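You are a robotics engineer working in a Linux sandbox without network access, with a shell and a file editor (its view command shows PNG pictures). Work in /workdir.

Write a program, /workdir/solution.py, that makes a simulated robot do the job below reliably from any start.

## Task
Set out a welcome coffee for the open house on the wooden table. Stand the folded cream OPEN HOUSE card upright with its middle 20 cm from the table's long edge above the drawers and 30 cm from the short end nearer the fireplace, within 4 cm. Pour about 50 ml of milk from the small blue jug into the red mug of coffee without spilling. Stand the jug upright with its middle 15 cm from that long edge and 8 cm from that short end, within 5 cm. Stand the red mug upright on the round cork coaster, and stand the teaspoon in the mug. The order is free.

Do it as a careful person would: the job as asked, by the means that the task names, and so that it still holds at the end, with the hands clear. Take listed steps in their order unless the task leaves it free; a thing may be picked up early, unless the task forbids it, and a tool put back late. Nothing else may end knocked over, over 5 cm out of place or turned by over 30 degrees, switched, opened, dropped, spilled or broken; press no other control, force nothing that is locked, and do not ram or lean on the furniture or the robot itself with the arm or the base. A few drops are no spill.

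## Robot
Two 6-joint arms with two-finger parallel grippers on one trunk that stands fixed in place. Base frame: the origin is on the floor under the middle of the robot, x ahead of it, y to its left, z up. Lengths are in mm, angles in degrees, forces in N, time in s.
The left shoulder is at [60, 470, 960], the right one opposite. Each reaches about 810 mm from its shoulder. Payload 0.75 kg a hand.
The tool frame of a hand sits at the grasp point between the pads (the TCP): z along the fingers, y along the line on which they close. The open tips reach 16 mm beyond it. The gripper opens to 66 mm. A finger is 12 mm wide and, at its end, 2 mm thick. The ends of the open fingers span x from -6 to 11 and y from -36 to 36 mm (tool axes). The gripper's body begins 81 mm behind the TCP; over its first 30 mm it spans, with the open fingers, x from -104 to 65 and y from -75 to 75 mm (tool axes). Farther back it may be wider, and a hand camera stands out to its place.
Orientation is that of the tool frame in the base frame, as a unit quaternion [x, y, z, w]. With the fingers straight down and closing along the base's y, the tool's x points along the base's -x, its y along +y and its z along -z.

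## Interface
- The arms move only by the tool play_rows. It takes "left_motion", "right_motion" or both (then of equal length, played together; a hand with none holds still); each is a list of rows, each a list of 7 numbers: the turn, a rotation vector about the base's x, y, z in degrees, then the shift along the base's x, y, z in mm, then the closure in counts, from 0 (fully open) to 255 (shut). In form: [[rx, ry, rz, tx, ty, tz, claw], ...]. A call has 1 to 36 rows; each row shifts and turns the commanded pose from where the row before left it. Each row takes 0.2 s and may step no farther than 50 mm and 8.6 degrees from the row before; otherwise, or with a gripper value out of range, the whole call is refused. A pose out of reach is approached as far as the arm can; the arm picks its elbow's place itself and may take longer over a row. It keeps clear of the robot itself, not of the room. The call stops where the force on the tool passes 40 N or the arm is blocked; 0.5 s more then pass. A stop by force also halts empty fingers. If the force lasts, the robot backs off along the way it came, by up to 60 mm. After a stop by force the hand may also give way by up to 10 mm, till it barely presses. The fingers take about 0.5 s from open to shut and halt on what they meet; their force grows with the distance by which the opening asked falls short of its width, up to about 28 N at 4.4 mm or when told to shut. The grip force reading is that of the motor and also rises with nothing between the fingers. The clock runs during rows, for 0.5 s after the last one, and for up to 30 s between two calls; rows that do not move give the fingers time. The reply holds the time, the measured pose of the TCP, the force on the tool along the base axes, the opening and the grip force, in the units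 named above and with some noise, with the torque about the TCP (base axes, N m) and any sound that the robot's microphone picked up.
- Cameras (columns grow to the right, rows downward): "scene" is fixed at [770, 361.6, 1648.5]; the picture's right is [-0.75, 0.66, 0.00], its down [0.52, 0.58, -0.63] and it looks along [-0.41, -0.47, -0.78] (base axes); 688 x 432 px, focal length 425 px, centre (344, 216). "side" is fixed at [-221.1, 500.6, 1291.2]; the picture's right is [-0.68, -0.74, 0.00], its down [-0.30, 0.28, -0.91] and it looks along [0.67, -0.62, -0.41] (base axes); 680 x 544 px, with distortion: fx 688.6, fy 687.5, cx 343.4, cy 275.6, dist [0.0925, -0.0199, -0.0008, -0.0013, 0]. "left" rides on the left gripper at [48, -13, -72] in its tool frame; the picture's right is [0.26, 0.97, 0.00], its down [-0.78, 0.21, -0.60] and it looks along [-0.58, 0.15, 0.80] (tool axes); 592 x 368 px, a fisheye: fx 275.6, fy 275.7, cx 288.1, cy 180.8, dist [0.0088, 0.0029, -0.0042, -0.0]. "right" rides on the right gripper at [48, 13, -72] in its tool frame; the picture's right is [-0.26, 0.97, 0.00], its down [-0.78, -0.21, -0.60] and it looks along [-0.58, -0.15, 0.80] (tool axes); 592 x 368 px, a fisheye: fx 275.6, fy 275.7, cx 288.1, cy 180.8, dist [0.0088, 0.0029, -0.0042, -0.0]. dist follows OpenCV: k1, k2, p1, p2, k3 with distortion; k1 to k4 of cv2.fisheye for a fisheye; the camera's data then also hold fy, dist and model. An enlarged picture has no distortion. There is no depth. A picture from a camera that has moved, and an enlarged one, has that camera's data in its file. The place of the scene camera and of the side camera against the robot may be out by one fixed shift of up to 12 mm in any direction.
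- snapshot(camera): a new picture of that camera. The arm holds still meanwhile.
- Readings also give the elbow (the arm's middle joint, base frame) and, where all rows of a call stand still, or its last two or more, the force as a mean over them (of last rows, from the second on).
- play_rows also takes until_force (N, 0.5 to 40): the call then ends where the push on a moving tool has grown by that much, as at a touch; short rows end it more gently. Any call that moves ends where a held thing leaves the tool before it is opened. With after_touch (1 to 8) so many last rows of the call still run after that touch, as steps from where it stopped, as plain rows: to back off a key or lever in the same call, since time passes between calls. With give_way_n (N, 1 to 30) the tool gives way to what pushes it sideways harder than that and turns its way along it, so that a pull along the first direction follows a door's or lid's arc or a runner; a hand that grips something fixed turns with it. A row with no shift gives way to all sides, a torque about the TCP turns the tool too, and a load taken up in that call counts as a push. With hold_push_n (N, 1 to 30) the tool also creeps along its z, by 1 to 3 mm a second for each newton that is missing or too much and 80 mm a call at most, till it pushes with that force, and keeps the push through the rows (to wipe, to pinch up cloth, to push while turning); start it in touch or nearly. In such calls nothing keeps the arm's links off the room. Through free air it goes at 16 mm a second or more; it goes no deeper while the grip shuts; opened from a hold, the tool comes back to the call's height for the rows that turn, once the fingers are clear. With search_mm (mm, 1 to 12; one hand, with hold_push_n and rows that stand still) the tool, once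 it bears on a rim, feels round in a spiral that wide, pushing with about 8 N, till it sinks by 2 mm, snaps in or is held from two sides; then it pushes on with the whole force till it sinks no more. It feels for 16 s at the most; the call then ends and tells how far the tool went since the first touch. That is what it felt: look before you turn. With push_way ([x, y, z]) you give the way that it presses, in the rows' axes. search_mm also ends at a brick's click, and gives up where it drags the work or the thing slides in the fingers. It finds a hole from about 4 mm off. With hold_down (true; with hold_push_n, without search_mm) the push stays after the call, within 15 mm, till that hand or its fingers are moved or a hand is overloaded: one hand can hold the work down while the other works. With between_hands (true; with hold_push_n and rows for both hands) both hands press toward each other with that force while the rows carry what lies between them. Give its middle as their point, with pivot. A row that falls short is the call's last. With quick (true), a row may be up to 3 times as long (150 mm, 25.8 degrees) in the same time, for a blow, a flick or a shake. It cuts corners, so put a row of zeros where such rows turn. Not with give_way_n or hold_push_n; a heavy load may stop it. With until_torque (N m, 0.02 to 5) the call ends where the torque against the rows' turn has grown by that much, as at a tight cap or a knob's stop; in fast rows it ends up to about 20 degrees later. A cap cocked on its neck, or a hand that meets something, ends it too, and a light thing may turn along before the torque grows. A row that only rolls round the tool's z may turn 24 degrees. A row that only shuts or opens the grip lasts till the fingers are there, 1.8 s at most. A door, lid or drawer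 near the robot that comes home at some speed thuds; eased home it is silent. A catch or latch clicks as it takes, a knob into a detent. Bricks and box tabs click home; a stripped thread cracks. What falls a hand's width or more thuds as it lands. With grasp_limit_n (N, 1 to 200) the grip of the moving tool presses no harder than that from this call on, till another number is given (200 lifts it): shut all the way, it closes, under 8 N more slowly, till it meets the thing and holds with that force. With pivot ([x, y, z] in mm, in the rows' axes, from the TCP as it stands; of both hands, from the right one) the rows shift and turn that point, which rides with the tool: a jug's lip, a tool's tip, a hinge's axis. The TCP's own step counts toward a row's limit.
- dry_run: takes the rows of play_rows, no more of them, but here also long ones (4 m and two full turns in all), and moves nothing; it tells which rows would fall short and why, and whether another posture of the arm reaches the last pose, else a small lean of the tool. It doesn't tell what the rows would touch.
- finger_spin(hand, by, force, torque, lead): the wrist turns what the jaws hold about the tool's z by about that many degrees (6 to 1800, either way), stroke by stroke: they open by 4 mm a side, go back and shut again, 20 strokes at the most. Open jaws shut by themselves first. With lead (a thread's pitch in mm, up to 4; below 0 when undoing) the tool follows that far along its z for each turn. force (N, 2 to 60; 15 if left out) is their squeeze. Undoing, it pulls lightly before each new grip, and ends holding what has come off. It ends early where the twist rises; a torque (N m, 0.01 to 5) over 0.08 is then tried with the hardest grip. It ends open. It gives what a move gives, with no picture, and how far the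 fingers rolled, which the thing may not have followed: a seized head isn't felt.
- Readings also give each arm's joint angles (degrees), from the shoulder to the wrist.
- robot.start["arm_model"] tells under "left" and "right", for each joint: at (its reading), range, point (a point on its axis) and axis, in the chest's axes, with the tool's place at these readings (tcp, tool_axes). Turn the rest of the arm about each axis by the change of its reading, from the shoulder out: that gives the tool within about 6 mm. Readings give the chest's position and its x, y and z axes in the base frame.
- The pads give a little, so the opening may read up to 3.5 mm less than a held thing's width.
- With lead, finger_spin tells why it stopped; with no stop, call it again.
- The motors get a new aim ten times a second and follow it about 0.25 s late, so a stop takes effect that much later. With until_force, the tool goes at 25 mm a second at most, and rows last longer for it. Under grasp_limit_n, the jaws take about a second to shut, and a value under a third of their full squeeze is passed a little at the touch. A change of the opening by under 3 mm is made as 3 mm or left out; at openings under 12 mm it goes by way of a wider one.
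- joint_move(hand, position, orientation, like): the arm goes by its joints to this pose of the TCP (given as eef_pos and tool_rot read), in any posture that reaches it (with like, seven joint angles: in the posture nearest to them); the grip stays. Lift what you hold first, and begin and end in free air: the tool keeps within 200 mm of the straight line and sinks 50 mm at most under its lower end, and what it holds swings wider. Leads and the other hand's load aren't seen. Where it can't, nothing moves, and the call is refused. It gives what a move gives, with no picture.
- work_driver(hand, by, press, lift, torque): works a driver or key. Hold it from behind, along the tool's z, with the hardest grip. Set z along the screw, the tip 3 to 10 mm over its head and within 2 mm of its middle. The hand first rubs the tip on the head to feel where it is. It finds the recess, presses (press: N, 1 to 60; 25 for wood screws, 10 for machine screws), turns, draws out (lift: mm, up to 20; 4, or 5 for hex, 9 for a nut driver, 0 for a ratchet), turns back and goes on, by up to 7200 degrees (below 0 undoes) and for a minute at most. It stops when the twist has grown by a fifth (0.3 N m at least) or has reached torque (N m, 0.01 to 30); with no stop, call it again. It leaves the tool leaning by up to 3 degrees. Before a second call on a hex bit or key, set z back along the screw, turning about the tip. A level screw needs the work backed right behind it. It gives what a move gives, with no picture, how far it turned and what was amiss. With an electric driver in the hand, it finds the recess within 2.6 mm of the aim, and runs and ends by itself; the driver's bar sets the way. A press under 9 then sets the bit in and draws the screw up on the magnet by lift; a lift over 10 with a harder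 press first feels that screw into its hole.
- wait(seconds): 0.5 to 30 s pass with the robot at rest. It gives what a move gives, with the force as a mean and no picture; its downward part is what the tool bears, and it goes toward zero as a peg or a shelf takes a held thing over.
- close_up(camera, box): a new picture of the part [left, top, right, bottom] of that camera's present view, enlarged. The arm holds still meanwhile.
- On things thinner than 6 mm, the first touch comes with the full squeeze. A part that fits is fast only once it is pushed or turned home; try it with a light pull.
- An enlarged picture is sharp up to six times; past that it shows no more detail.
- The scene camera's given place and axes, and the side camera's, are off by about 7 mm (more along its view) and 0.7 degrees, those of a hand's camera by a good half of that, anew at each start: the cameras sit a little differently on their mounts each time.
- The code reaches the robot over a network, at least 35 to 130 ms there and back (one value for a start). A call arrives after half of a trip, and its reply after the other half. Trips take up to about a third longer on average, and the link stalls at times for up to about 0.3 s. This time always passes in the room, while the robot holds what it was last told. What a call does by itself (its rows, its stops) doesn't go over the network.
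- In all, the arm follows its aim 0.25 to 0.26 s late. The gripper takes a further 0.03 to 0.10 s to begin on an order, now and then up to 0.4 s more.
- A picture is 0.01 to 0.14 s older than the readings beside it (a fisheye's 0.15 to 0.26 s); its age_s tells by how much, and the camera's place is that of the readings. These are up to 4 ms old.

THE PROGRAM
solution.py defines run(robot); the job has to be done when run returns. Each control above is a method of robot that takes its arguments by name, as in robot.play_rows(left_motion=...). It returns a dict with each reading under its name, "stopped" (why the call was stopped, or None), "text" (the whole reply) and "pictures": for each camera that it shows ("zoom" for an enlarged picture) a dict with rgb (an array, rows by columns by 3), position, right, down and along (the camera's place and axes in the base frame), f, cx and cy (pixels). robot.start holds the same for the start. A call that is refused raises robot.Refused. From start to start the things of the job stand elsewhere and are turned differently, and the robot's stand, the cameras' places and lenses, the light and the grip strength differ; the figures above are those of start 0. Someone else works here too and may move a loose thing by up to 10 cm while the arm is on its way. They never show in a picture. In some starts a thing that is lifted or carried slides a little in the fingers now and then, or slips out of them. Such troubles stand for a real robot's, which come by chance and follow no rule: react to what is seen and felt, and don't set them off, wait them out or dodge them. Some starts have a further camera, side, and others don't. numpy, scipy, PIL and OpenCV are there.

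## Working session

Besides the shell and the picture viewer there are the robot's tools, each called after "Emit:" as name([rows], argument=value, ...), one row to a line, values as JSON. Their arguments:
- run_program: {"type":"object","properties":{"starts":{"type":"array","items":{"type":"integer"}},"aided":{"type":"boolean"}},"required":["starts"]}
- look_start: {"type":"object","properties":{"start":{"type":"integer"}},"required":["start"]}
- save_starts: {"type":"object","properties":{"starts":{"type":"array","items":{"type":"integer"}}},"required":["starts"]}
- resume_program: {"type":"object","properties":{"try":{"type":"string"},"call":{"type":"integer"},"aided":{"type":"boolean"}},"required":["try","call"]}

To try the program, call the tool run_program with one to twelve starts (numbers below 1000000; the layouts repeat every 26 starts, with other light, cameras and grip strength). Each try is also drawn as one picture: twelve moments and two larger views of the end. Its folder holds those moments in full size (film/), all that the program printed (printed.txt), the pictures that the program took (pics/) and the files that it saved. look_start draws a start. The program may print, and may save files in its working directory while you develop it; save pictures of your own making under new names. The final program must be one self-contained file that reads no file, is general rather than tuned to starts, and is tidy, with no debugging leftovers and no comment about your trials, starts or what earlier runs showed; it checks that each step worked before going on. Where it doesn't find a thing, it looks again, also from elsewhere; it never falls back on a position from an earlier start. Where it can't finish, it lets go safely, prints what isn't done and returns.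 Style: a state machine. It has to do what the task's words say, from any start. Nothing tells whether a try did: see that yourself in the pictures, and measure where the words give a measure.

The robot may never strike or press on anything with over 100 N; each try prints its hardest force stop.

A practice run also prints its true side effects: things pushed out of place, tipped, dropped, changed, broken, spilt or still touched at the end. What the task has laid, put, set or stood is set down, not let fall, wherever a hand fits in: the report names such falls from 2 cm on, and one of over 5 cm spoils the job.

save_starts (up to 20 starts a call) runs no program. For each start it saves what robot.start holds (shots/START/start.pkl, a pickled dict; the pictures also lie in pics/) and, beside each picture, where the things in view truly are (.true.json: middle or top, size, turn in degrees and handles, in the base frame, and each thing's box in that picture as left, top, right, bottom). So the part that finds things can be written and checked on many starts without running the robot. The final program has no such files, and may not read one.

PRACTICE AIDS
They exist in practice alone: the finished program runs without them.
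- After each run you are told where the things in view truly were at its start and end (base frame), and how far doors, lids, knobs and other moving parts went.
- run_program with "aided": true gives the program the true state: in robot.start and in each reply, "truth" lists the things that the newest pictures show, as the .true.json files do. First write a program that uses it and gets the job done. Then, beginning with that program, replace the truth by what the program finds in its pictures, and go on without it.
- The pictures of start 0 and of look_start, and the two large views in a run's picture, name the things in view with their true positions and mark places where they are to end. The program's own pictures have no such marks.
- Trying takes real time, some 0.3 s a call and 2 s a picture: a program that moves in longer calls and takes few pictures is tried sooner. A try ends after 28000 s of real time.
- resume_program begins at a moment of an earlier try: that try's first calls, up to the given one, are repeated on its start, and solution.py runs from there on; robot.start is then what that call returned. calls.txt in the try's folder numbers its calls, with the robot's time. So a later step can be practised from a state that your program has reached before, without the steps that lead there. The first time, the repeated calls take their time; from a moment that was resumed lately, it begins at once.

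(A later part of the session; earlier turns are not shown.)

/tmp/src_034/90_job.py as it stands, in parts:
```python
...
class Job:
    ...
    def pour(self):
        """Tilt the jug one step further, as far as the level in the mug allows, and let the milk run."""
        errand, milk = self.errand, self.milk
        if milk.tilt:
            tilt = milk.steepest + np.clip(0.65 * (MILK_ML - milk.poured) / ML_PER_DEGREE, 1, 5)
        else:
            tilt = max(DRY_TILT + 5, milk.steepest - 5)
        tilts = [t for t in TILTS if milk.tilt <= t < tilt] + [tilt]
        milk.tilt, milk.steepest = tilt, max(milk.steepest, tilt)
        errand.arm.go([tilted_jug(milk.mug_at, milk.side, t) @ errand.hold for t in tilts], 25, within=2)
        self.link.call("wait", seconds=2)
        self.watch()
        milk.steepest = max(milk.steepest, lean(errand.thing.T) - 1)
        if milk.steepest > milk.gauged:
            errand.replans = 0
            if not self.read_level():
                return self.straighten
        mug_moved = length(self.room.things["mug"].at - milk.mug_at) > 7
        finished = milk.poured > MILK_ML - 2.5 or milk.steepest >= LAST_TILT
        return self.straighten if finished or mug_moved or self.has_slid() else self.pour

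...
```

```bash
cd /workdir; cat src/60_plan.py src/65_grips.py
```

```text
# ----------------------------------------------------------------------------
# Planning: clearances, ways through the air and places to look from.
# ----------------------------------------------------------------------------

HOVER, LIFT = 60.0, 20.0
# Distances from other things that must be kept, and that are ample: as a rule, and for fine work.
MARGINS, FINE_MARGINS = (6, 22), (3, 11)


def shortfall(value, least, enough):
    """A cost that is zero for a value that is enough, and forbids one under the least."""
    return np.where(value < least, np.inf, (np.maximum(enough - value, 0) / (enough - least)) ** 2)


def cheapest(options, refine, limit):
    """The best (cost, result) that `refine` makes of (lower bound, option) pairs, of which it tries only a few."""
    best = np.inf, None
    for k, (bound, option) in enumerate(sorted(options, key=first)):
        if bound >= best[0] - 0.03 or k >= (limit if best[1] else 5 * limit):
            break
        best = min(best, refine(option), key=first)
    return best


def clearance(points, obstacles):
    """The least distance of the points from the things."""
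    least = 99.0
    for thing in obstacles:
        local = apply(inv(thing.T), points)
        near = local[((local - thing.shape.middle) ** 2).sum(-1) < (thing.shape.extent + 70) ** 2]
        if len(near):
            least = min(least, thing.shape.gap(near).min())
    return least


def hand_clearance(room, poses, opening, ignore=()):
    """The least distance of the hand in these poses from the things, the trunk and the table."""
    palm = np.vstack([apply(T, PALM_POINTS) for T in poses])
    points = np.vstack([palm] + [apply(T, finger_points(round(opening))) for T in poses])
    obstacles = [t for t in room.things.values() if t not in ignore] + [room.slab]
    return min(clearance(points, obstacles), palm[:, 2].min() - TABLE_Z - 10)


def swept(arm, path):
    """Points of the space that an arm takes up along a joint path."""
    return np.vstack([arm.kinematics.skeleton(q) for q in path])


def arm_clearance(arm, q, points):
    """About how far an arm in a posture is from the other one, which is given by points."""
    return cdist(arm.kinematics.skeleton(q), points).min() - 80


def path_clearance(room, arm, path, opening, load, hold, touching=()):
    """The least distance from anything else along a joint path. `load` are the things that ride along, and
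    `hold` is the pose in the room against which the hand holds them."""
    hands = [arm.tool(q) for q in path]
    gap = min(hand_clearance(room, hands, opening, load), arm_clearance(arm.other, arm.other.q, swept(arm, path[::2])))
    if load:
        cloud = apply(inv(hold), np.vstack([t.cloud for t in load]))
        others = [t for t in room.things.values() if t not in load and t not in touching] + [room.slab]
        gap = min(gap, clearance(np.vstack([apply(T, cloud) for T in hands]), others))
    return gap


def joint_line(a, b, spacing=3.0):
    return np.linspace(a, b, int(np.abs(b - a).max() / spacing) + 2)


def travel(room, arm, goal):
    """Take a hand that holds nothing that could spill through the air to a posture."""
    start, load = arm.q, room.riding_on(arm.hand)
    if np.isnan(goal).any():
        raise Trouble(f"the {arm.name} arm cannot reach its aim")
    lowest = np.vstack([finger_points(round(arm.opening))] + [apply(inv(arm.hand.T), t.cloud) for t in load])

    def room_on(path):
        height = min(apply(arm.tool(q), lowest)[:, 2].min() for q in path) - TABLE_Z
        return min(height, path_clearance(room, arm, path, arm.opening, load, arm.hand.T))

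    ways, at_start = [], room_on([start]) - 2
    enough = min(35, at_start, room_on([goal]) - 2)
    for up, down in sorted(itertools.product((0, 8, 18, 30), repeat=2), key=sum):
        corners = [start, start - [0, up, 0, 0, 0, 0], goal - [0, down, 0, 0, 0, 0], goal]
        path = np.vstack([joint_line(a, b) for a, b in zip(corners, corners[1:])])
        ways.append((room_on(path), path))
        if ways[-1][0] >= enough:
            break
    gap, path = max(ways, key=first)
    if gap < min(3, at_start):
        raise Trouble(f"the {arm.name} arm finds no free way")
    arm.follow(path, 200)


def rest_posture(room, arm):
    """A posture beside the table in which the arm hides least from the fixed cameras."""
    places = [t.at for t in room.things.values()] + [room.middle]
    spots = np.vstack([at + square_grid(60, 30) + 40 * UP for at in places])

    def hidden(q):
        cost = 0.002 * abs(q[0] + 10)
        for name, weight in zip(room.fixed, (1.0, 0.5)):
            lens = Picture(room.lenses[name], room.cameras[name])
            lens.hide(arm.kinematics.bodies(arm.tool(q), q, FULL_OPENING))
            cost += weight * (1 - lens.read(lens.free, lens.project(spots)).mean())
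        return cost

    return min((np.array([waist, shoulder, elbow, 0, 180 - shoulder - elbow, 0.0])
                for waist in (-34, -10, 12) for shoulder, elbow in ((-10, 92), (-32, 112))), key=hidden)


def viewpoints(arm, target, leeway, step=30):
    """Postures well over the table from which the hand's camera looks at a point, and the camera's places."""
    turns = np.array([pose(tool_axes(rot(tilt * heading(toward)) @ -UP, heading(roll))) for tilt, toward, roll
                      in itertools.product((5, 20, 35, 50), range(0, 360, step), range(0, 360, 30))])
    sight = unit([-0.4, 0, 0.9])
    hands = np.concatenate([shifted(turns @ pose(None, -distance * sight - arm.camera.local[:3, 3]), target)
                            for distance in (290, 340, 400, 470, 550, 650)])
    lowest = (hands[:, 2, :3] @ np.vstack([PALM_POINTS, [0, 0, 16]]).T).min(1) + hands[:, 2, 3]
    postures = arm.solve(hands)
    good = (arm.kinematics.leeway(postures) > leeway) & (lowest > TABLE_Z + 180) & (np.abs(postures[:, 3]) < 60)
    return postures[good], (hands[good] @ arm.camera.local)[:, :3, 3]


def unlike_views(arm, target, count):
    """A few near viewpoints that differ as much as can be."""
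    postures, eyes = viewpoints(arm, target, 20)
    if not len(postures):
        return []
    distances = np.linalg.norm(eyes - target, axis=1)
    postures = postures[distances < np.sort(distances)[:80].max() + 1]
    chosen = [arm.q]
    while len(chosen) <= count:
        gaps = np.linalg.norm((postures[:, None] - chosen) * [2, 2, 2, 1.5, 1.5, 0.6], axis=-1)
        chosen.append(postures[gaps[:, 0].argmin() if len(chosen) == 1 else gaps[:, 1:].min(1).argmax()])
    return sorted(chosen[1:], key=lambda q: q[5])


def wall_in_sight(mug_at, eye, screens):
    """The share of the mug's far wall, at the height of the drink, that is seen from a place past convex screens."""
    wall = np.array([MUG_BORE * heading(bearing(eye - mug_at) + a) + 64 * UP for a in range(116, 245, 8)])
    sight = eye - mug_at - wall
    seen = np.linalg.norm((wall + sight * (MUG.height - wall[:, 2:]) / sight[:, 2:])[:, :2], axis=1) < MUG_BORE - 3
    axes = tool_axes(mug_at - eye, UP)

    def flat(points):
        view = (points - eye) @ axes
        return (view[:, :2] / np.maximum(view[:, 2:], 1) * length(eye - mug_at)).astype(np.float32)

    spots = flat(mug_at + wall).tolist()
    for screen in screens:
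        hull = cv2.convexHull(flat(screen))
        seen &= [cv2.pointPolygonTest(hull, spot, True) < -3 for spot in spots]
    return seen.mean()


def lookout(room, arm, busy, screens, shunned):
    """The posture from which an arm best sees the level in the mug past `screens`, clear of the points `busy`
    that the other arm sweeps, and from another side than the bearings in `shunned`."""
    mug = room.things["mug"]
    options = []
    for q, eye in zip(*viewpoints(arm, mug.at + 80 * UP, 10, step=15)):
        coarse = length(eye - mug.at) / 400 / max(length(unit(eye - mug.at)[:2]), 0.1)
        tried = sum(abs(wrap(bearing(eye - mug.at) - side)) < 20 for side in shunned)
        options.append((0.3 * coarse + 3 * (1 - wall_in_sight(mug.at, eye, screens)) + tried + abs(q[3]) / 300, q))

    def refine(option):
        cost, q = option
        return cost + shortfall(arm_clearance(arm, q, busy), 20, 45), [q]

    _, found = cheapest([(cost, (cost, q)) for cost, q in options], refine, len(options))
    return found[0] if found else arm.q


def reach_cost(arm, hands):
    """Plans made before a grasp keep some leeway for the thing to shift in the fingers."""
    return shortfall(arm.leeway(hands), 1.5 if arm.load else 3, 20)


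def access_cost(arm, hands):
    """What it costs in nearness to the arm's limits to take or leave a thing with the hand in these poses."""
    return np.max([reach_cost(arm, T) for T in (hands, backed(hands, HOVER), shifted(hands, LIFT * UP))], axis=0)


def approach_cost(room, hand, grip, ignore):
    """What it costs in nearness to things for the open hand to come to a pose, or to leave it."""
    gap = hand_clearance(room, [backed(hand, d) for d in (0, 20, 40, HOVER)], grip.opening, ignore)
    return shortfall(gap, *grip.margins)


def sweep_cost(room, arm, thing, grip, poses, touching, margins=MARGINS):
    """What it costs in nearness to things and to the arm's limits to move a held thing through poses."""
    path = arm.straight([T @ grip.held for T in poses], leeway=1, spacing=20)
    if path is None:
        return np.inf
    gap = path_clearance(room, arm, path, grip.opening, room.riding_on(thing), thing.T @ grip.held, touching)
    return shortfall(gap, *margins) + shortfall(arm.kinematics.leeway(path).min(), 1, 18)


def carry_way(room, arm, thing, grip, start, end):
    """The cheapest way for an upright thing, as low over the table as it can be: (cost, poses)."""
    aside = np.cross(unit((end - start)[:3, 3] * [1, 1, 0]), UP)
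    # A wide turn may have to go the long way round, for the wrist's sake.
    spins = (0, 180) if abs(wrap(yaw_of(end) - yaw_of(start))) > 60 else (0,)
    options = []

    def raised(T, height):
        return shifted(T, UP * max(0, TABLE_Z + height - apply(T, thing.shape.cloud)[:, 2].min()))

    for height in (LIFT, 35, 75, 120):
        a, b = raised(start, height), raised(end, height)
        for detour, spin in itertools.product((0, 45, -45, 90, -90, 140, -140), spins):
            middle = shifted(blend(a, b, 0.5) @ pose(rot_z(spin)), aside * detour)
            beyond = room.beyond_free_area(middle[:3, 3]) * (detour != 0)
            if beyond < 1.5 * height:
                cost = (height - LIFT) / 30 + abs(detour) / 250 + beyond / 100 + spin / 900
                options.append((cost, (cost, [a, middle, b] + [end] * int(b[2, 3] > end[2, 3] + 2))))

    def refine(option):
        cost, poses = option
        return cost + sweep_cost(room, arm, thing, grip, poses, [room.things.get("coaster")]), poses

    return cheapest(options, refine, len(options))


class Aim:
    """What is to be done with a held thing: a choice of moves, each a row of its poses with a cost. It is let go
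    after the move unless another aim follows. Without `level` it may take any way to the move's beginning."""

    def __init__(self, moves, costs, touching=(), margins=MARGINS, level=True, then=None):
        self.moves, self.costs = np.asarray(moves), np.asarray(costs, float)
        self.touching, self.margins, self.level, self.then = touching, margins, level, then

    def bounds(self, arm, held):
        """A lower bound on the cost of each move, for each of many poses of the hand on the thing."""
        hands = self.moves @ held[:, None, None]
        reach = reach_cost(arm, hands).max(-1)
        if self.then:
            return self.costs + reach + self.then.bounds(arm, held).min(1, keepdims=True)
        return self.costs + np.maximum(reach, reach_cost(arm, backed(hands[:, :, -1], HOVER)))

    def plan(self, room, arm, thing, grip, start, limit=8):
        """Choose a move and the way to it: (cost, (index of the move, way))."""
        costs = self.bounds(arm, grip.held[None])[0]
        if self.level:
            costs = costs + np.abs(wrap(yaw_of(self.moves[:, 0]) - yaw_of(start))) / 400

        def refine(k):
            move = self.moves[k]
            cost, way = costs[k] + sweep_cost(room, arm, thing, grip, move, self.touching, self.margins), None
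            if cost < np.inf and self.then:
                counted = self.then.bounds(arm, grip.held[None]).min()
                cost += self.then.plan(room, arm, thing, grip, move[0], 2)[0] - counted
            elif cost < np.inf:
                cost += approach_cost(room, move[-1] @ grip.held, grip, room.riding_on(thing))
            if cost < np.inf and self.level:
                extra, way = carry_way(room, arm, thing, grip, start, move[0])
                cost += extra
            return cost, (k, way)

        return cheapest(zip(costs, itertools.count()), refine, limit)


def plan_pick(room, thing, grips, aim, limit=8):
    """Choose an arm and a grip that also suit the aim: (cost, (arm, grip, index of the move, way))."""
    options = []
    for arm in room.arms:
        costs = access_cost(arm, thing.T @ np.array([grip.T for grip in grips]))
        for grip, cost in zip(grips, costs):
            if cost < np.inf:
                cost += grip.cost + approach_cost(room, thing.T @ grip.T, grip, [thing])
            if cost < np.inf:
                options.append((cost + aim.bounds(arm, grip.held[None]).min(), (cost, arm, grip)))

    def refine(option):
        cost, arm, grip = option
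        extra, choice = aim.plan(room, arm, thing, grip, thing.T @ grip.T @ inv(grip.held), 3)
        return cost + extra, choice and (arm, grip, *choice)

    return cheapest(options, refine, limit)


def prospects(room, poses, grips, aim):
    """A lower bound on the cost of picking a thing up in each of the poses and going on to the aim."""
    hands, held = np.array([grip.T for grip in grips]), np.array([grip.held for grip in grips])
    own = np.array([grip.cost for grip in grips])
    costs = [access_cost(arm, poses[:, None] @ hands) + own + aim.bounds(arm, held).min(1) for arm in room.arms]
    return np.min(costs, axis=(0, 2))


# ----------------------------------------------------------------------------
# Where the things are held, and the moves that are made with them.
# ----------------------------------------------------------------------------

# The hand's pose in the thing's frame as it closes and once it holds, the opening before the grasp,
# the range of openings that hold, the limit of the squeeze, a cost, and the margins to other things.
Grip = collections.namedtuple("Grip", "T held opening widths force cost margins", defaults=[MARGINS])
FINGER_TIPS = np.array([3.2, 0, 16])


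def tips_apart(A, B):
    """How far the finger tips are apart in two poses of the hand."""
    return length(apply(A, FINGER_TIPS) - apply(B, FINGER_TIPS))


def pinch(point, slant, side, at=FINGER_TIPS):
    """The hand closing along y and leaning toward x, with the spot `at` of its fingers on a point."""
    R = tool_axes(rot_y(slant) @ -UP, np.array([side, 0.0, 0]))
    return pose(R, point - R @ at)


def rim_grips(radius, height, turns, slants, sag):
    """One finger inside a vessel and one outside, at these bearings from its handle. Once it is lifted,
    the vessel's far side sinks by the angle `sag`."""
    grips = []
    for turn, slant, side in itertools.product(turns, slants, (1, -1)):
        tips = pose(rot_z(turn + 90)) @ pose(None, [0, -radius, height])
        hand = pinch([-0.18 * slant, 0, 0], slant, side)
        grips.append(Grip(tips @ hand, tips @ pose(rot_x(sag)) @ hand, 26, (2, 9), 200, abs(slant) / 80))
    return grips


def mug_grips(level):
    return rim_grips(37, max(74, level + 7), range(50, 311, 20), (0, 15, -15, 30, -30), 1.6)


def jug_grips():
    return rim_grips(28.3, 74, (40, -40), (0, 10, -10, 20, -20), -2.8)


def card_grips():
    """Gently, over the ridge: in its middle, or near the end that the hand comes from. A hand that comes from
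    the side tips the card into line with itself and may lose it, so that is the last choice."""
    def hand(x, slant, roll, side):
        return pose(rot_x(roll), [x, 0, 37]) @ pinch([0, 0, -3], slant, side)

    grips, places = [], ((0, 0), (28, 0), (24, 10), (24, -10), (24, 20), (24, -20))
    for (x, roll), slant, end, side in itertools.product(places, (0, 15, 28, 40, 50, 58), (1, -1), (1, -1)):
        T, held = (hand(end * x, end * slant, angle, side) for angle in (roll, roll / 5))
        cost = (slant / 80) ** 2 + x / 140 + abs(roll) / 4
        grips.append(Grip(T, held, 40, (3, 30), 12 if roll else 7, cost))
    return grips


def spoon_grips():
    """With the tips down on the table, best near the end of the handle. Where room is short they open less."""
    grips = []
    for x, slant, side in itertools.product((98, 106, 88, 72, 55), (34, 28, 20, 10, 0), (1, -1)):
        T = pinch([x, 0, 0], slant, side, (8.1 if side > 0 else -1.7, 0, 16))
        cost = abs(slant - 20) / 60 + abs(x - 98) / 25
        grips.append(Grip(T, T, 23, (2.5, 13), 200, cost, FINE_MARGINS))
        grips.append(Grip(T, T, 15, (2.5, 13), 200, cost + 0.5, (1.5, 11)))
    return grips


def setting(room, name, poses, costs, support=None):
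    """The aim of standing a thing in one of the poses, which cost more the nearer they are to other things."""
    thing = room.things[name]
    others = [t for t in room.things.values() if t is not support and not t.rides_on(thing)]
    clouds = np.vstack([t.cloud for t in others] + [np.zeros((1, 3))])
    trials = [Thing(SHAPES[name], T) for T in poses]
    gaps = np.array([min(clearance(trial.cloud, others), clearance(clouds, [trial])) for trial in trials])
    moves = [[shifted(T, LIFT * UP), T] for T in poses]
    return Aim(moves, costs + shortfall(gaps, *MARGINS), touching=list(room.things.values()), level=name != "spoon")


def dipping(room):
    """The aim of lowering the spoon through the middle of the mug's mouth, best leaning toward the mug's handle."""
    mug, moves, costs = room.things["mug"], [], []
    for turn, slope in itertools.product(range(0, 360, 10), (26, 16)):
        centred = mug.T @ spoon_in_mug(turn, slope, 0)
        moves.append([shifted(centred, 112 * UP), shifted(centred, 55 * UP), mug.T @ spoon_in_mug(turn, slope, 24)])
        costs.append(abs(wrap(turn)) / 200 + (26 - slope) / 20)
    return Aim(moves, costs, touching=[mug], margins=FINE_MARGINS, level=False)


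SIDES, TILTS = np.arange(0, 360, 10), (0, 15, 30, 45, 60, 75, 88)


def tilted_jug(mug_at, side, tilt):
    """The jug's pose when it is tilted over a mug, coming from the bearing `side`."""
    R = rot_z(side) @ rot_y(-tilt)
    out = np.interp(tilt, (0, 15, 30, 60), (54, 35, 19, 17))
    above = np.interp(tilt, (0, 15, 30, 45, 60), (24, 32, 38, 20, 15))
    return pose(R, mug_at + out * heading(side) + (MUG.height + above) * UP - R @ JUG_LIP)


def beside_cost(turns):
    """What it costs to bring the jug to a side of the mug that is so many degrees from its handle or the spoon."""
    return 4 * shortfall(np.abs(wrap(turns)), -1, 110)


def pouring(mug_at, costs, then):
    """The aim of tilting the jug over the mug from one of the sides."""
    moves = [[tilted_jug(mug_at, side, tilt) for tilt in TILTS] for side in SIDES]
    return Aim(moves, costs, margins=FINE_MARGINS, then=then)


def pouring_screens(arm, jug, held, mug):
    """The convex bodies that may hide the inside of the mug while the jug is in this pose."""
    body = apply(jug, JUG.body[0].points[::2, ::3].reshape(-1, 3))
    return [body[body[:, 2] > mug.at[2] + MUG.height - 5]] + arm.kinematics.bodies(jug @ held, arm.solve(jug @ held), 4)
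```

```bash
cd /workdir; sed -i 's/finished = milk.poured > MILK_ML - 2.5 or/finished = milk.poured > MILK_ML - 1 or/' src/90_job.py; grep -n 'finished = ' src/90_job.py; ./build.sh dev/hooks.py
```

```text
460:        finished = milk.poured > MILK_ML - 1 or milk.steepest >= LAST_TILT
2571 solution.py
```

Emit:
run_program(starts=[365,366,367,368,370,371,372,373,374,375,383,384])

```text
start 365: the program ran to its end; ended at 589 s after 497 calls; force stops 0; side effects: none; picture: runs/035_start365/film.png
truly, at the start (base frame, mm): open house sign middle [521.0, -9.0, 788.0], turned -14.0 degrees; milk jug middle [257.0, 185.0, 810.0], turned 131.0 degrees; mug middle [388.0, 71.0, 807.0], turned 53.0 degrees; coaster top [453.0, 198.0, 766.0], turned 45.0 degrees; teaspoon middle [431.0, 304.0, 767.0], turned 135.0 degrees; coffee mug top [378.0, 56.0, 767.0], turned 53.0 degrees; coaster middle [453.0, 198.0, 763.0], turned 45.0 degrees
truly, at the end (base frame, mm): open house sign middle [545.0, 107.0, 788.0], turned 15.0 degrees; milk jug middle [349.0, 230.0, 810.0], turned -120.0 degrees; mug middle [464.0, 213.0, 813.0], turned 60.0 degrees; coaster top [453.0, 197.0, 766.0], turned 45.0 degrees; teaspoon middle [466.0, 204.0, 832.0], turned -149.0 degrees; coffee mug top [455.0, 197.0, 773.0], turned 60.0 degrees
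truly, parts that move: left table drawer slides from 0 (shut) to 330 (open) mm: 0 at the start, 0 to 0 on the way, 0 at the end; red zero key slides from 0 (shut) to 6 (open) mm: -0 at the start, -0 to -0 on the way, -0 at the end; count key slides from 0 (shut) to 6 (open) mm: -0 at the start, -0 to -0 on the way, -0 at the end; tens wheel turns from -10 (shut) to 334 (open) degrees: -0 at the start, -0 to -0 on the way, -0 at the end; ones wheel turns from -10 (shut) to 334 (open) degrees: -0 at the start, -0 to -0 on the way, -0 at the end; clipboard clip turns from -6 (shut) to 28 (open) degrees: -4.5 at the start, -4.5 to -4.5 on the way, -4.5 at the end; ink pad lid turns from 0 (shut) to 178 (open) degrees: 178 at the start, 178 to 178 on the way, 178 at the end
The coffee is set out (53 ml of milk poured)

start 366: the program ran to its end; ended at 790 s after 642 calls; force stops 0; side effects: none; picture: runs/035_start366/film.png
truly, at the start (base frame, mm): open house sign middle [468.0, 35.0, 788.0], turned 46.0 degrees; milk jug middle [345.0, 232.0, 810.0], turned 45.0 degrees; mug middle [401.0, 114.0, 807.0], turned 52.0 degrees; coaster top [488.0, 233.0, 766.0], turned 45.0 degrees; teaspoon middle [467.0, 339.0, 767.0], turned 135.0 degrees; coffee mug top [390.0, 100.0, 767.0], turned 52.0 degrees; coaster middle [488.0, 233.0, 763.0], turned 45.0 degrees
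truly, at the end (base frame, mm): open house sign middle [580.0, 152.0, 788.0], turned 15.0 degrees; milk jug middle [386.0, 266.0, 810.0], turned -105.0 degrees; mug middle [505.0, 244.0, 813.0], turned 29.0 degrees; coaster top [488.0, 233.0, 766.0], turned 45.0 degrees; teaspoon middle [501.0, 242.0, 832.0], turned -155.0 degrees; coffee mug top [490.0, 235.0, 773.0], turned 29.0 degrees
truly, parts that move: clipboard clip turns from -6 (shut) to 28 (open) degrees: -4.5 at the start, -4.5 to -4.5 on the way, -4.5 at the end; left table drawer slides from 0 (shut) to 330 (open) mm: 0 at the start, 0 to 0 on the way, 0 at the end; ink pad lid turns from 0 (shut) to 178 (open) degrees: 178 at the start, 178 to 178 on the way, 178 at the end; red zero key slides from 0 (shut) to 6 (open) mm: -0 at the start, -0 to -0 on the way, -0 at the end; count key slides from 0 (shut) to 6 (open) mm: -0 at the start, -0 to -0 on the way, -0 at the end; tens wheel turns from -10 (shut) to 334 (open) degrees: -0 at the start, -0 to -0 on the way, -0 at the end
things are not where they were
carry: the left arm was stopped: stopped in row 8 (left hand): the held thing left the tool; the commanded pose is now the measured one
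The coffee is set out (49 ml of milk poured)

start 367: the program ran to its end; ended at 738 s after 569 calls; force stops 0; side effects: none; picture: runs/035_start367/film.png
truly, at the start (base frame, mm): open house sign middle [478.0, -54.0, 788.0], turned 140.0 degrees; milk jug middle [269.0, 179.0, 810.0], turned -141.0 degrees; mug middle [380.0, 108.0, 807.0], turned -48.0 degrees; coaster top [453.0, 198.0, 766.0], turned 45.0 degrees; teaspoon middle [431.0, 304.0, 767.0], turned 135.0 degrees; coffee mug top [368.0, 121.0, 767.0], turned -48.0 degrees; coaster middle [453.0, 198.0, 763.0], turned 45.0 degrees; sign-in sheet middle [603.0, 377.0, 763.0], its own corners [[428.0, 355.0, 763.0], [581.0, 202.0, 764.0], [778.0, 399.0, 764.0], [626.0, 552.0, 764.0]], 100% lying open; clipboard middle [615.0, 389.0, 769.0], turned 45.0 degrees
truly, at the end (base frame, mm): open house sign middle [547.0, 107.0, 788.0], turned -135.0 degrees; milk jug middle [352.0, 228.0, 810.0], turned -120.0 degrees; mug middle [471.0, 205.0, 813.0], turned 31.0 degrees; coaster top [454.0, 197.0, 766.0], turned 45.0 degrees; teaspoon middle [467.0, 200.0, 831.0], turned 177.0 degrees; coffee mug top [455.0, 196.0, 773.0], turned 31.0 degrees
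truly, parts that move: left table drawer slides from 0 (shut) to 330 (open) mm: 0 at the start, 0 to 0 on the way, 0 at the end; clipboard clip turns from -6 (shut) to 28 (open) degrees: -4.5 at the start, -4.5 to -4.5 on the way, -4.5 at the end; ink pad lid turns from 0 (shut) to 178 (open) degrees: 178 at the start, 178 to 178 on the way, 178 at the end; red zero key slides from 0 (shut) to 6 (open) mm: -0 at the start, -0 to -0 on the way, -0 at the end; count key slides from 0 (shut) to 6 (open) mm: -0 at the start, -0 to -0 on the way, -0 at the end; ones wheel turns from -10 (shut) to 334 (open) degrees: -0 at the start, -0 to -0 on the way, -0 at the end; left number wheel turns from 0 (shut) to 360 (open) degrees: 0 at the start, 0 to 0 on the way, 0 at the end; middle number wheel turns from 0 (shut) to 360 (open) degrees: 0 at the start, 0 to 0 on the way, 0 at the end
the mug has slid in the fingers
things are not where they were
The coffee is set out (54 ml of milk poured)

start 368: the program ran to its end; ended at 597 s after 524 calls; force stops 0; side effects: none; picture: runs/035_start368/film.png
truly, at the start (base frame, mm): open house sign middle [551.0, -50.0, 788.0], turned 2.0 degrees; host's table top [1004.0, -127.0, 760.0], turned 45.0 degrees; milk jug middle [267.0, 143.0, 810.0], turned 59.0 degrees; mug middle [355.0, 35.0, 807.0], turned 49.0 degrees; coaster top [453.0, 127.0, 766.0], turned 45.0 degrees; teaspoon middle [431.0, 233.0, 767.0], turned 135.0 degrees; coffee mug top [343.0, 22.0, 767.0], turned 49.0 degrees; coaster middle [453.0, 127.0, 763.0], turned 45.0 degrees; sign-in sheet middle [603.0, 307.0, 763.0], its own corners [[428.0, 285.0, 763.0], [581.0, 132.0, 764.0], [778.0, 329.0, 764.0], [626.0, 482.0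, 764.0]], 100% lying open; clipboard middle [615.0, 318.0, 769.0], turned 45.0 degrees
truly, at the end (base frame, mm): open house sign middle [548.0, 50.0, 788.0], turned 45.0 degrees; host's table top [1004.0, -127.0, 760.0], turned 45.0 degrees; milk jug middle [347.0, 163.0, 810.0], turned -134.0 degrees; mug middle [468.0, 138.0, 813.0], turned 45.0 degrees; coaster top [453.0, 127.0, 766.0], turned 45.0 degrees; teaspoon middle [467.0, 128.0, 831.0], turned -161.0 degrees; coffee mug top [455.0, 126.0, 773.0], turned 45.0 degrees
truly, parts that move: clipboard clip turns from -6 (shut) to 28 (open) degrees: -4.5 at the start, -4.5 to -4.5 on the way, -4.5 at the end; left table drawer slides from 0 (shut) to 330 (open) mm: 0 at the start, 0 to 0 on the way, 0 at the end; red zero key slides from 0 (shut) to 6 (open) mm: -0 at the start, -0 to -0 on the way, -0 at the end; count key slides from 0 (shut) to 6 (open) mm: -0 at the start, -0 to -0 on the way, -0 at the end; ink pad lid turns from 0 (shut) to 178 (open) degrees: 178 at the start, 178 to 178 on the way, 178 at the end; tens wheel turns from -10 (shut) to 334 (open) degrees: -0 at the start, -0 to -0 on the way, -0 at the end
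The coffee is set out (53 ml of milk poured)

start 370: the program ran to its end; ended at 602 s after 509 calls; force stops 0; side effects: none; picture: runs/035_start370/film.png
truly, at the start (base frame, mm): open house sign middle [548.0, 5.0, 788.0], turned 120.0 degrees; milk jug middle [287.0, 227.0, 810.0], turned 59.0 degrees; mug middle [348.0, 101.0, 807.0], turned -37.0 degrees; coaster top [453.0, 198.0, 766.0], turned 45.0 degrees; teaspoon middle [431.0, 304.0, 767.0], turned 135.0 degrees; coffee mug top [334.0, 112.0, 767.0], turned -37.0 degrees; coaster middle [453.0, 198.0, 763.0], turned 45.0 degrees; sign-in sheet middle [603.0, 377.0, 763.0], its own corners [[428.0, 355.0, 763.0], [581.0, 202.0, 764.0], [779.0, 399.0, 764.0], [626.0, 552.0, 764.0]], 100% lying open; clipboard middle [615.0, 389.0, 769.0], turned 45.0 degrees
truly, at the end (base frame, mm): open house sign middle [548.0, 117.0, 788.0], turned 120.0 degrees; milk jug middle [349.0, 230.0, 810.0], turned -135.0 degrees; mug middle [473.0, 196.0, 813.0], turned 1.0 degrees; coaster top [453.0, 197.0, 766.0], turned 45.0 degrees; teaspoon middle [465.0, 201.0, 831.0], turned -162.0 degrees; coffee mug top [455.0, 195.0, 773.0], turned 1.0 degrees; sign-in sheet middle [603.0, 377.0, 763.0], its own corners [[428.0, 355.0, 763.0], [581.0, 202.0, 764.0], [779.0, 399.0, 764.0], [626.0, 552.0, 764.0]], 100% lying open
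truly, parts that move: left table drawer slides from 0 (shut) to 330 (open) mm: 0 at the start, 0 to 0 on the way, 0 at the end; clipboard clip turns from -6 (shut) to 28 (open) degrees: -4.5 at the start, -4.5 to -4.5 on the way, -4.5 at the end; ink pad lid turns from 0 (shut) to 178 (open) degrees: 178 at the start, 178 to 178 on the way, 178 at the end; red zero key slides from 0 (shut) to 6 (open) mm: -0 at the start, -0 to -0 on the way, -0 at the end; count key slides from 0 (shut) to 6 (open) mm: -0 at the start, -0 to -0 on the way, -0 at the end; left number wheel turns from 0 (shut) to 360 (open) degrees: 0 at the start, 0 to 0 on the way, 0 at the end; tens wheel turns from -10 (shut) to 334 (open) degrees: -0 at the start, -0 to -0 on the way, -0 at the end; ones wheel turns from -10 (shut) to 334 (open) degrees: -0 at the start, -0 to -0 on the way, -0 at the end
The coffee is set out (51 ml of milk poured)

start 371: the program ran to its end; ended at 571 s after 507 calls; force stops 0; side effects: none; picture: runs/035_start371/film.png
truly, at the start (base frame, mm): open house sign middle [383.0, -368.0, 788.0], turned 159.0 degrees; milk jug middle [313.0, -42.0, 810.0], turned -3.0 degrees; mug middle [314.0, -205.0, 807.0], turned -102.0 degrees; coaster top [460.0, -180.0, 766.0], turned 0.0 degrees; teaspoon middle [520.0, -90.0, 767.0], turned 90.0 degrees; coffee mug top [318.0, -187.0, 767.0], turned -102.0 degrees; coaster middle [460.0, -180.0, 763.0], turned 0.0 degrees; visitor card middle [600.0, -390.0, 760.0], its own corners [[562.0, -327.0, 760.0], [562.0, -454.0, 760.0], [638.0, -454.0, 760.0], [638.0, -327.0, 760.0]], 100% lying open; red zero key middle [569.0, -559.0, 783.0], slid to -0.0 (shut 0.0, open 6.0); count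 key middle [569.0, -592.0, 783.0], slid to -0.0 (shut 0.0, open 6.0); pen middle [630.0, -495.0, 765.0], turned 4.0 degrees; visitor counter middle [592.0, -580.0, 785.0], turned 0.0 degrees
truly, at the end (base frame, mm): open house sign middle [471.0, -302.0, 788.0], turned 165.0 degrees; milk jug middle [411.0, -76.0, 810.0], turned 151.0 degrees; mug middle [455.0, -197.0, 813.0], turned -105.0 degrees; coaster top [460.0, -180.0, 766.0], turned 0.0 degrees; teaspoon middle [461.0, -193.0, 832.0], turned 98.0 degrees; coffee mug top [460.0, -180.0, 773.0], turned -105.0 degrees; count key middle [569.0, -592.0, 783.0], slid to -0.0 (shut 0.0, open 6.0); tens wheel middle [611.0, -572.0, 792.0], turned to -0.0 degrees (shut -10.0, open 334.0); ones wheel middle [611.0, -587.0, 792.0], turned to -0.0 degrees (shut -10.0, open 334.0); visitor counter middle [592.0, -580.0, 785.0], turned 0.0 degrees; left number wheel middle [579.0, -681.0, 790.0], turned to 0.0 degrees (shut 0.0, open 360.0); middle number wheel middle [579.0, -700.0, 790.0], turned to 0.0 degrees (shut 0.0, open 360.0); pen middle [630.0, -495.0, 765.0], turned 4.0 degrees; visitor card middle [600.0, -390.0, 760.0], its own corners [[562.0, -327.0, 760.0], [562.0, -454.0, 760.0], [638.0, -454.0, 760.0], [638.0, -327.0, 760.0]], 100% lying open
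truly, parts that move: red zero key slides from 0 (shut) to 6 (open) mm: -0 at the start, -0 to -0 on the way, -0 at the end; count key slides from 0 (shut) to 6 (open) mm: -0 at the start, -0 to -0 on the way, -0 at the end; clipboard clip turns from -6 (shut) to 28 (open) degrees: -4.5 at the start, -4.5 to -4.5 on the way, -4.5 at the end; ink pad lid turns from 0 (shut) to 178 (open) degrees: 178 at the start, 178 to 178 on the way, 178 at the end; key box lid turns from 0 (shut) to 110 (open) degrees: -0 at the start, -0 to -0 on the way, -0 at the end; ones wheel turns from -10 (shut) to 334 (open) degrees: -0 at the start, -0 to -0 on the way, -0 at the end; left table drawer slides from 0 (shut) to 330 (open) mm: 0 at the start, 0 to 0 on the way, 0 at the end; tens wheel turns from -10 (shut) to 334 (open) degrees: -0 at the start, -0 to -0 on the way, -0 at the end
The coffee is set out (54 ml of milk poured)

start 372: the program ran to its end; ended at 706 s after 589 calls; force stops 0; side effects: none; picture: runs/035_start372/film.png
truly, at the start (base frame, mm): open house sign middle [474.0, -49.0, 788.0], turned -42.0 degrees; milk jug middle [274.0, 204.0, 810.0], turned 39.0 degrees; mug middle [394.0, 53.0, 807.0], turned 108.0 degrees; coaster top [453.0, 198.0, 766.0], turned 45.0 degrees; teaspoon middle [431.0, 304.0, 767.0], turned 135.0 degrees; coffee mug top [400.0, 36.0, 767.0], turned 108.0 degrees; coaster middle [453.0, 198.0, 763.0], turned 45.0 degrees
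truly, at the end (base frame, mm): open house sign middle [542.0, 118.0, 788.0], turned -45.0 degrees; milk jug middle [349.0, 233.0, 810.0], turned -120.0 degrees; mug middle [460.0, 215.0, 813.0], turned 76.0 degrees; coaster top [453.0, 198.0, 766.0], turned 45.0 degrees; teaspoon middle [468.0, 193.0, 832.0], turned 169.0 degrees; coffee mug top [456.0, 198.0, 773.0], turned 76.0 degrees
truly, parts that move: left table drawer slides from 0 (shut) to 330 (open) mm: 0 at the start, 0 to 0 on the way, 0 at the end; red zero key slides from 0 (shut) to 6 (open) mm: -0 at the start, -0 to -0 on the way, -0 at the end; count key slides from 0 (shut) to 6 (open) mm: -0 at the start, -0 to -0 on the way, -0 at the end; clipboard clip turns from -6 (shut) to 28 (open) degrees: -4.5 at the start, -4.5 to -4.5 on the way, -4.5 at the end; ink pad lid turns from 0 (shut) to 178 (open) degrees: 178 at the start, 178 to 178 on the way, 178 at the end; key box lid turns from 0 (shut) to 110 (open) degrees: -0 at the start, -0 to -0 on the way, -0 at the end; tens wheel turns from -10 (shut) to 334 (open) degrees: -0 at the start, -0 to -0 on the way, -0 at the end
The coffee is set out (52 ml of milk poured)

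start 373: the program ran to its end; ended at 628 s after 536 calls; force stops 0; side effects: none; picture: runs/035_start373/film.png
truly, at the start (base frame, mm): open house sign middle [494.0, -35.0, 788.0], turned -76.0 degrees; milk jug middle [287.0, 182.0, 810.0], turned 41.0 degrees; mug middle [366.0, 86.0, 807.0], turned -164.0 degrees; coaster top [453.0, 198.0, 766.0], turned 45.0 degrees; teaspoon middle [431.0, 304.0, 767.0], turned 135.0 degrees; coaster middle [453.0, 198.0, 763.0], turned 45.0 degrees
truly, at the end (base frame, mm): open house sign middle [548.0, 115.0, 788.0], turned -75.0 degrees; host's table top [1004.0, -57.0, 760.0], turned 45.0 degrees; milk jug middle [352.0, 225.0, 810.0], turned -120.0 degrees; mug middle [457.0, 217.0, 813.0], turned 75.0 degrees; coaster top [453.0, 198.0, 766.0], turned 45.0 degrees; teaspoon middle [450.0, 212.0, 832.0], turned -84.0 degrees; coffee mug top [453.0, 200.0, 773.0], turned 75.0 degrees; sign-in sheet middle [603.0, 377.0, 763.0], its own corners [[428.0, 355.0, 763.0], [581.0, 202.0, 764.0], [779.0, 399.0, 764.0], [626.0, 552.0, 764.0]], 100% lying open
truly, parts that move: left table drawer slides from 0 (shut) to 330 (open) mm: 0 at the start, 0 to 0 on the way, 0 at the end; clipboard clip turns from -6 (shut) to 28 (open) degrees: -4.5 at the start, -4.5 to -4.5 on the way, -4.5 at the end; ink pad lid turns from 0 (shut) to 178 (open) degrees: 178 at the start, 178 to 178 on the way, 178 at the end; red zero key slides from 0 (shut) to 6 (open) mm: -0 at the start, -0 to -0 on the way, -0 at the end; tens wheel turns from -10 (shut) to 334 (open) degrees: -0 at the start, -0 to -0 on the way, -0 at the end; count key slides from 0 (shut) to 6 (open) mm: -0 at the start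, -0 to -0 on the way, -0 at the end; ones wheel turns from -10 (shut) to 334 (open) degrees: -0 at the start, -0 to -0 on the way, -0 at the end; left number wheel turns from 0 (shut) to 360 (open) degrees: 0 at the start, 0 to 0 on the way, 0 at the end
The coffee is set out (51 ml of milk poured)

start 374: the program ran to its end; ended at 818 s after 716 calls; force stops 0; side effects: none; picture: runs/035_start374/film.png
truly, at the start (base frame, mm): open house sign middle [496.0, -23.0, 788.0], turned 44.0 degrees; milk jug middle [269.0, 182.0, 810.0], turned 132.0 degrees; mug middle [395.0, 64.0, 807.0], turned 83.0 degrees; coaster top [453.0, 198.0, 766.0], turned 45.0 degrees; teaspoon middle [431.0, 304.0, 767.0], turned 135.0 degrees; coffee mug top [392.0, 46.0, 767.0], turned 83.0 degrees; coaster middle [453.0, 198.0, 763.0], turned 45.0 degrees
truly, at the end (base frame, mm): open house sign middle [547.0, 117.0, 788.0], turned 106.0 degrees; milk jug middle [349.0, 229.0, 810.0], turned -120.0 degrees; mug middle [463.0, 212.0, 813.0], turned 61.0 degrees; coaster top [454.0, 197.0, 766.0], turned 45.0 degrees; teaspoon middle [463.0, 195.0, 830.0], turned 170.0 degrees; coffee mug top [454.0, 196.0, 773.0], turned 61.0 degrees
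truly, parts that move: left table drawer slides from 0 (shut) to 330 (open) mm: 0 at the start, 0 to 0 on the way, 0 at the end; clipboard clip turns from -6 (shut) to 28 (open) degrees: -4.5 at the start, -4.5 to -4.5 on the way, -4.5 at the end; red zero key slides from 0 (shut) to 6 (open) mm: -0 at the start, -0 to -0 on the way, -0 at the end; count key slides from 0 (shut) to 6 (open) mm: -0 at the start, -0 to -0 on the way, -0 at the end; tens wheel turns from -10 (shut) to 334 (open) degrees: -0 at the start, -0 to -0 on the way, -0 at the end; ones wheel turns from -10 (shut) to 334 (open) degrees: -0 at the start, -0 to -0 on the way, -0 at the end; ink pad lid turns from 0 (shut) to 178 (open) degrees: 178 at the start, 178 to 178 on the way, 178 at the end
The coffee is set out (51 ml of milk poured)

start 375: the program ran to its end; ended at 588 s after 516 calls; force stops 0; side effects: none; picture: runs/035_start375/film.png
truly, at the start (base frame, mm): open house sign middle [323.0, -362.0, 788.0], turned -177.0 degrees; milk jug middle [356.0, -56.0, 810.0], turned 14.0 degrees; mug middle [341.0, -188.0, 807.0], turned -107.0 degrees; coaster top [460.0, -180.0, 766.0], turned 0.0 degrees; teaspoon middle [520.0, -90.0, 767.0], turned 90.0 degrees; coffee mug top [346.0, -171.0, 767.0], turned -107.0 degrees; coaster middle [460.0, -180.0, 763.0], turned 0.0 degrees
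truly, at the end (base frame, mm): open house sign middle [471.0, -302.0, 788.0], turned -179.0 degrees; milk jug middle [405.0, -72.0, 810.0], turned 136.0 degrees; mug middle [456.0, -197.0, 813.0], turned -104.0 degrees; coaster top [461.0, -180.0, 766.0], turned 0.0 degrees; teaspoon middle [464.0, -191.0, 831.0], turned 103.0 degrees; coffee mug top [460.0, -179.0, 773.0], turned -104.0 degrees; red zero key middle [569.0, -559.0, 783.0], slid to -0.0 (shut 0.0, open 6.0); count key middle [569.0, -592.0, 783.0], slid to -0.0 (shut 0.0, open 6.0); tens wheel middle [611.0, -572.0, 792.0], turned to -0.0 degrees (shut -10.0, open 334.0); ones wheel middle [611.0, -587.0, 792.0], turned to -0.0 degrees (shut -10.0, open 334.0); visitor counter middle [592.0, -580.0, 785.0], turned 0.0 degrees; left number wheel middle [579.0, -681.0, 790.0], turned to 0.0 degrees (shut 0.0, open 360.0); pen middle [630.0, -495.0, 765.0], turned 4.0 degrees
truly, parts that move: count key slides from 0 (shut) to 6 (open) mm: -0 at the start, -0 to -0 on the way, -0 at the end; left number wheel turns from 0 (shut) to 360 (open) degrees: 0 at the start, 0 to 0 on the way, 0 at the end; left table drawer slides from 0 (shut) to 330 (open) mm: 0 at the start, 0 to 0 on the way, 0 at the end; red zero key slides from 0 (shut) to 6 (open) mm: -0 at the start, -0 to -0 on the way, -0 at the end; tens wheel turns from -10 (shut) to 334 (open) degrees: -0 at the start, -0 to -0 on the way, -0 at the end; middle number wheel turns from 0 (shut) to 360 (open) degrees: 0 at the start, 0 to 0 on the way, 0 at the end; right number wheel turns from 0 (shut) to 360 (open) degrees: 0 at the start, 0 to 0 on the way, 0 at the end; clipboard clip turns from -6 (shut) to 28 (open) degrees: -4.5 at the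 start, -4.5 to -4.5 on the way, -4.5 at the end
The coffee is set out (51 ml of milk poured)

start 383: the program ran to its end; ended at 776 s after 644 calls; force stops 1, the hardest at 40 N; side effects: teaspoon on the floor; picture: runs/035_start383/film.png
truly, at the start (base frame, mm): open house sign middle [600.0, -28.0, 788.0], turned -173.0 degrees; milk jug middle [256.0, 206.0, 810.0], turned 37.0 degrees; mug middle [326.0, 123.0, 807.0], turned 53.0 degrees; coaster top [453.0, 198.0, 766.0], turned 45.0 degrees; teaspoon middle [431.0, 304.0, 767.0], turned 135.0 degrees; coffee mug top [315.0, 109.0, 767.0], turned 53.0 degrees; coaster middle [453.0, 198.0, 763.0], turned 45.0 degrees; sign-in sheet middle [603.0, 377.0, 763.0], its own corners [[428.0, 355.0, 763.0], [581.0, 202.0, 764.0], [778.0, 399.0, 764.0], [626.0, 552.0, 764.0]], 100% lying open; clipboard middle [615.0, 389.0, 769.0], turned 45.0 degrees
truly, at the end (base frame, mm): open house sign middle [549.0, 117.0, 788.0], turned -180.0 degrees; milk jug middle [351.0, 231.0, 810.0], turned -119.0 degrees; mug middle [462.0, 213.0, 813.0], turned 61.0 degrees; coaster top [453.0, 198.0, 766.0], turned 45.0 degrees; teaspoon middle [333.0, 528.0, 8.0], turned 13.0 degrees; coffee mug top [453.0, 197.0, 773.0], turned 61.0 degrees
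truly, parts that move: left table drawer slides from 0 (shut) to 330 (open) mm: 0 at the start, 0 to 0 on the way, 0 at the end; clipboard clip turns from -6 (shut) to 28 (open) degrees: -4.5 at the start, -4.5 to -4.5 on the way, -4.5 at the end; ink pad lid turns from 0 (shut) to 178 (open) degrees: 178 at the start, 178 to 178 on the way, 178 at the end; red zero key slides from 0 (shut) to 6 (open) mm: -0 at the start, -0 to -0 on the way, -0 at the end; count key slides from 0 (shut) to 6 (open) mm: -0 at the start, -0 to -0 on the way, -0 at the end; tens wheel turns from -10 (shut) to 334 (open) degrees: -0 at the start, -0 to -0 on the way, -0 at the end; ones wheel turns from -10 (shut) to 334 (open) degrees: -0 at the start, -0 to -0 on the way, -0 at the end; left number wheel turns from 0 (shut) to 360 (open) degrees: 0 at the start, 0 to 0 on the way, 0 at the end
grasp: the left arm was stopped: stopped in row 1 (left hand): the force on the tool passed its limit at 40 N (the readings are from after the stop); the commanded pose is now the measured one
the spoon is not to be found
things are not where they were
Not done: the spoon does not stand in the mug (52 ml of milk poured)

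start 384: the program ran to its end; ended at 619 s after 516 calls; force stops 0; side effects: none; picture: runs/035_start384/film.png
truly, at the start (base frame, mm): open house sign middle [500.0, 13.0, 788.0], turned 158.0 degrees; milk jug middle [266.0, 188.0, 810.0], turned -130.0 degrees; mug middle [358.0, 107.0, 807.0], turned -23.0 degrees; coaster top [453.0, 198.0, 766.0], turned 45.0 degrees; teaspoon middle [431.0, 304.0, 767.0], turned 135.0 degrees; coffee mug top [342.0, 114.0, 767.0], turned -23.0 degrees; coaster middle [453.0, 198.0, 763.0], turned 45.0 degrees
truly, at the end (base frame, mm): open house sign middle [544.0, 115.0, 788.0], turned 165.0 degrees; milk jug middle [348.0, 230.0, 810.0], turned -120.0 degrees; mug middle [471.0, 196.0, 813.0], turned -1.0 degrees; coaster top [453.0, 198.0, 766.0], turned 45.0 degrees; teaspoon middle [466.0, 198.0, 832.0], turned 179.0 degrees; coffee mug top [453.0, 197.0, 773.0], turned -1.0 degrees
truly, parts that move: left table drawer slides from 0 (shut) to 330 (open) mm: 0 at the start, 0 to 0 on the way, 0 at the end; clipboard clip turns from -6 (shut) to 28 (open) degrees: -4.5 at the start, -4.5 to -4.5 on the way, -4.5 at the end; ink pad lid turns from 0 (shut) to 178 (open) degrees: 178 at the start, 178 to 178 on the way, 178 at the end; red zero key slides from 0 (shut) to 6 (open) mm: -0 at the start, -0 to -0 on the way, -0 at the end; count key slides from 0 (shut) to 6 (open) mm: -0 at the start, -0 to -0 on the way, -0 at the end; left number wheel turns from 0 (shut) to 360 (open) degrees: 0 at the start, 0 to 0 on the way, 0 at the end; middle number wheel turns from 0 (shut) to 360 (open) degrees: 0 at the start, 0 to 0 on the way, 0 at the end
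The coffee is set out (52 ml of milk poured)
```

```bash
cd /workdir; cat dev/show.sh; grep -n -m3 'force on the tool' runs/035_start383/log.txt | cut -c1-200; ls runs/035_start383 | head -20; wc -l runs/035_start383/log.txt
```

```text
#!/bin/bash
# show.sh dir from to : compact log
awk -v a=${2:-0} -v b=${3:-99999} '{n=substr($0,2)+0; if(n>=a&&n<=b)print}' /workdir/runs/$1/log.txt | grep -v "${4:-^$}" | sed 's/ hand \(\[[^]]*\] *\)*/ /; s/ lead \[[^]]*\]//; s/  */ /g; s/\[ /[/g; s/ \]/]/g' | cut -c1-210
42:[ 96   181] REPLY play_rows stopped in row 1 (left hand): the force on the tool passed its limit at 40 N (the readings are from after the stop); the commanded pose is now the measured one [] 
43:[ 96   181] TROUBLE the left arm was stopped: stopped in row 1 (left hand): the force on the tool passed its limit at 40 N (the readings are from after the stop); the commanded pose is now the meas
calls.pkl
calls.txt
film
film.png
log.txt
pics
printed.txt
solution.py
v006.jpg
v018.jpg
v023.jpg
v029.jpg
v034.jpg
v048.jpg
v054.jpg
v059.jpg
v065.jpg
v070.jpg
v078.jpg
v086.jpg
313 runs/035_start383/log.txt
```

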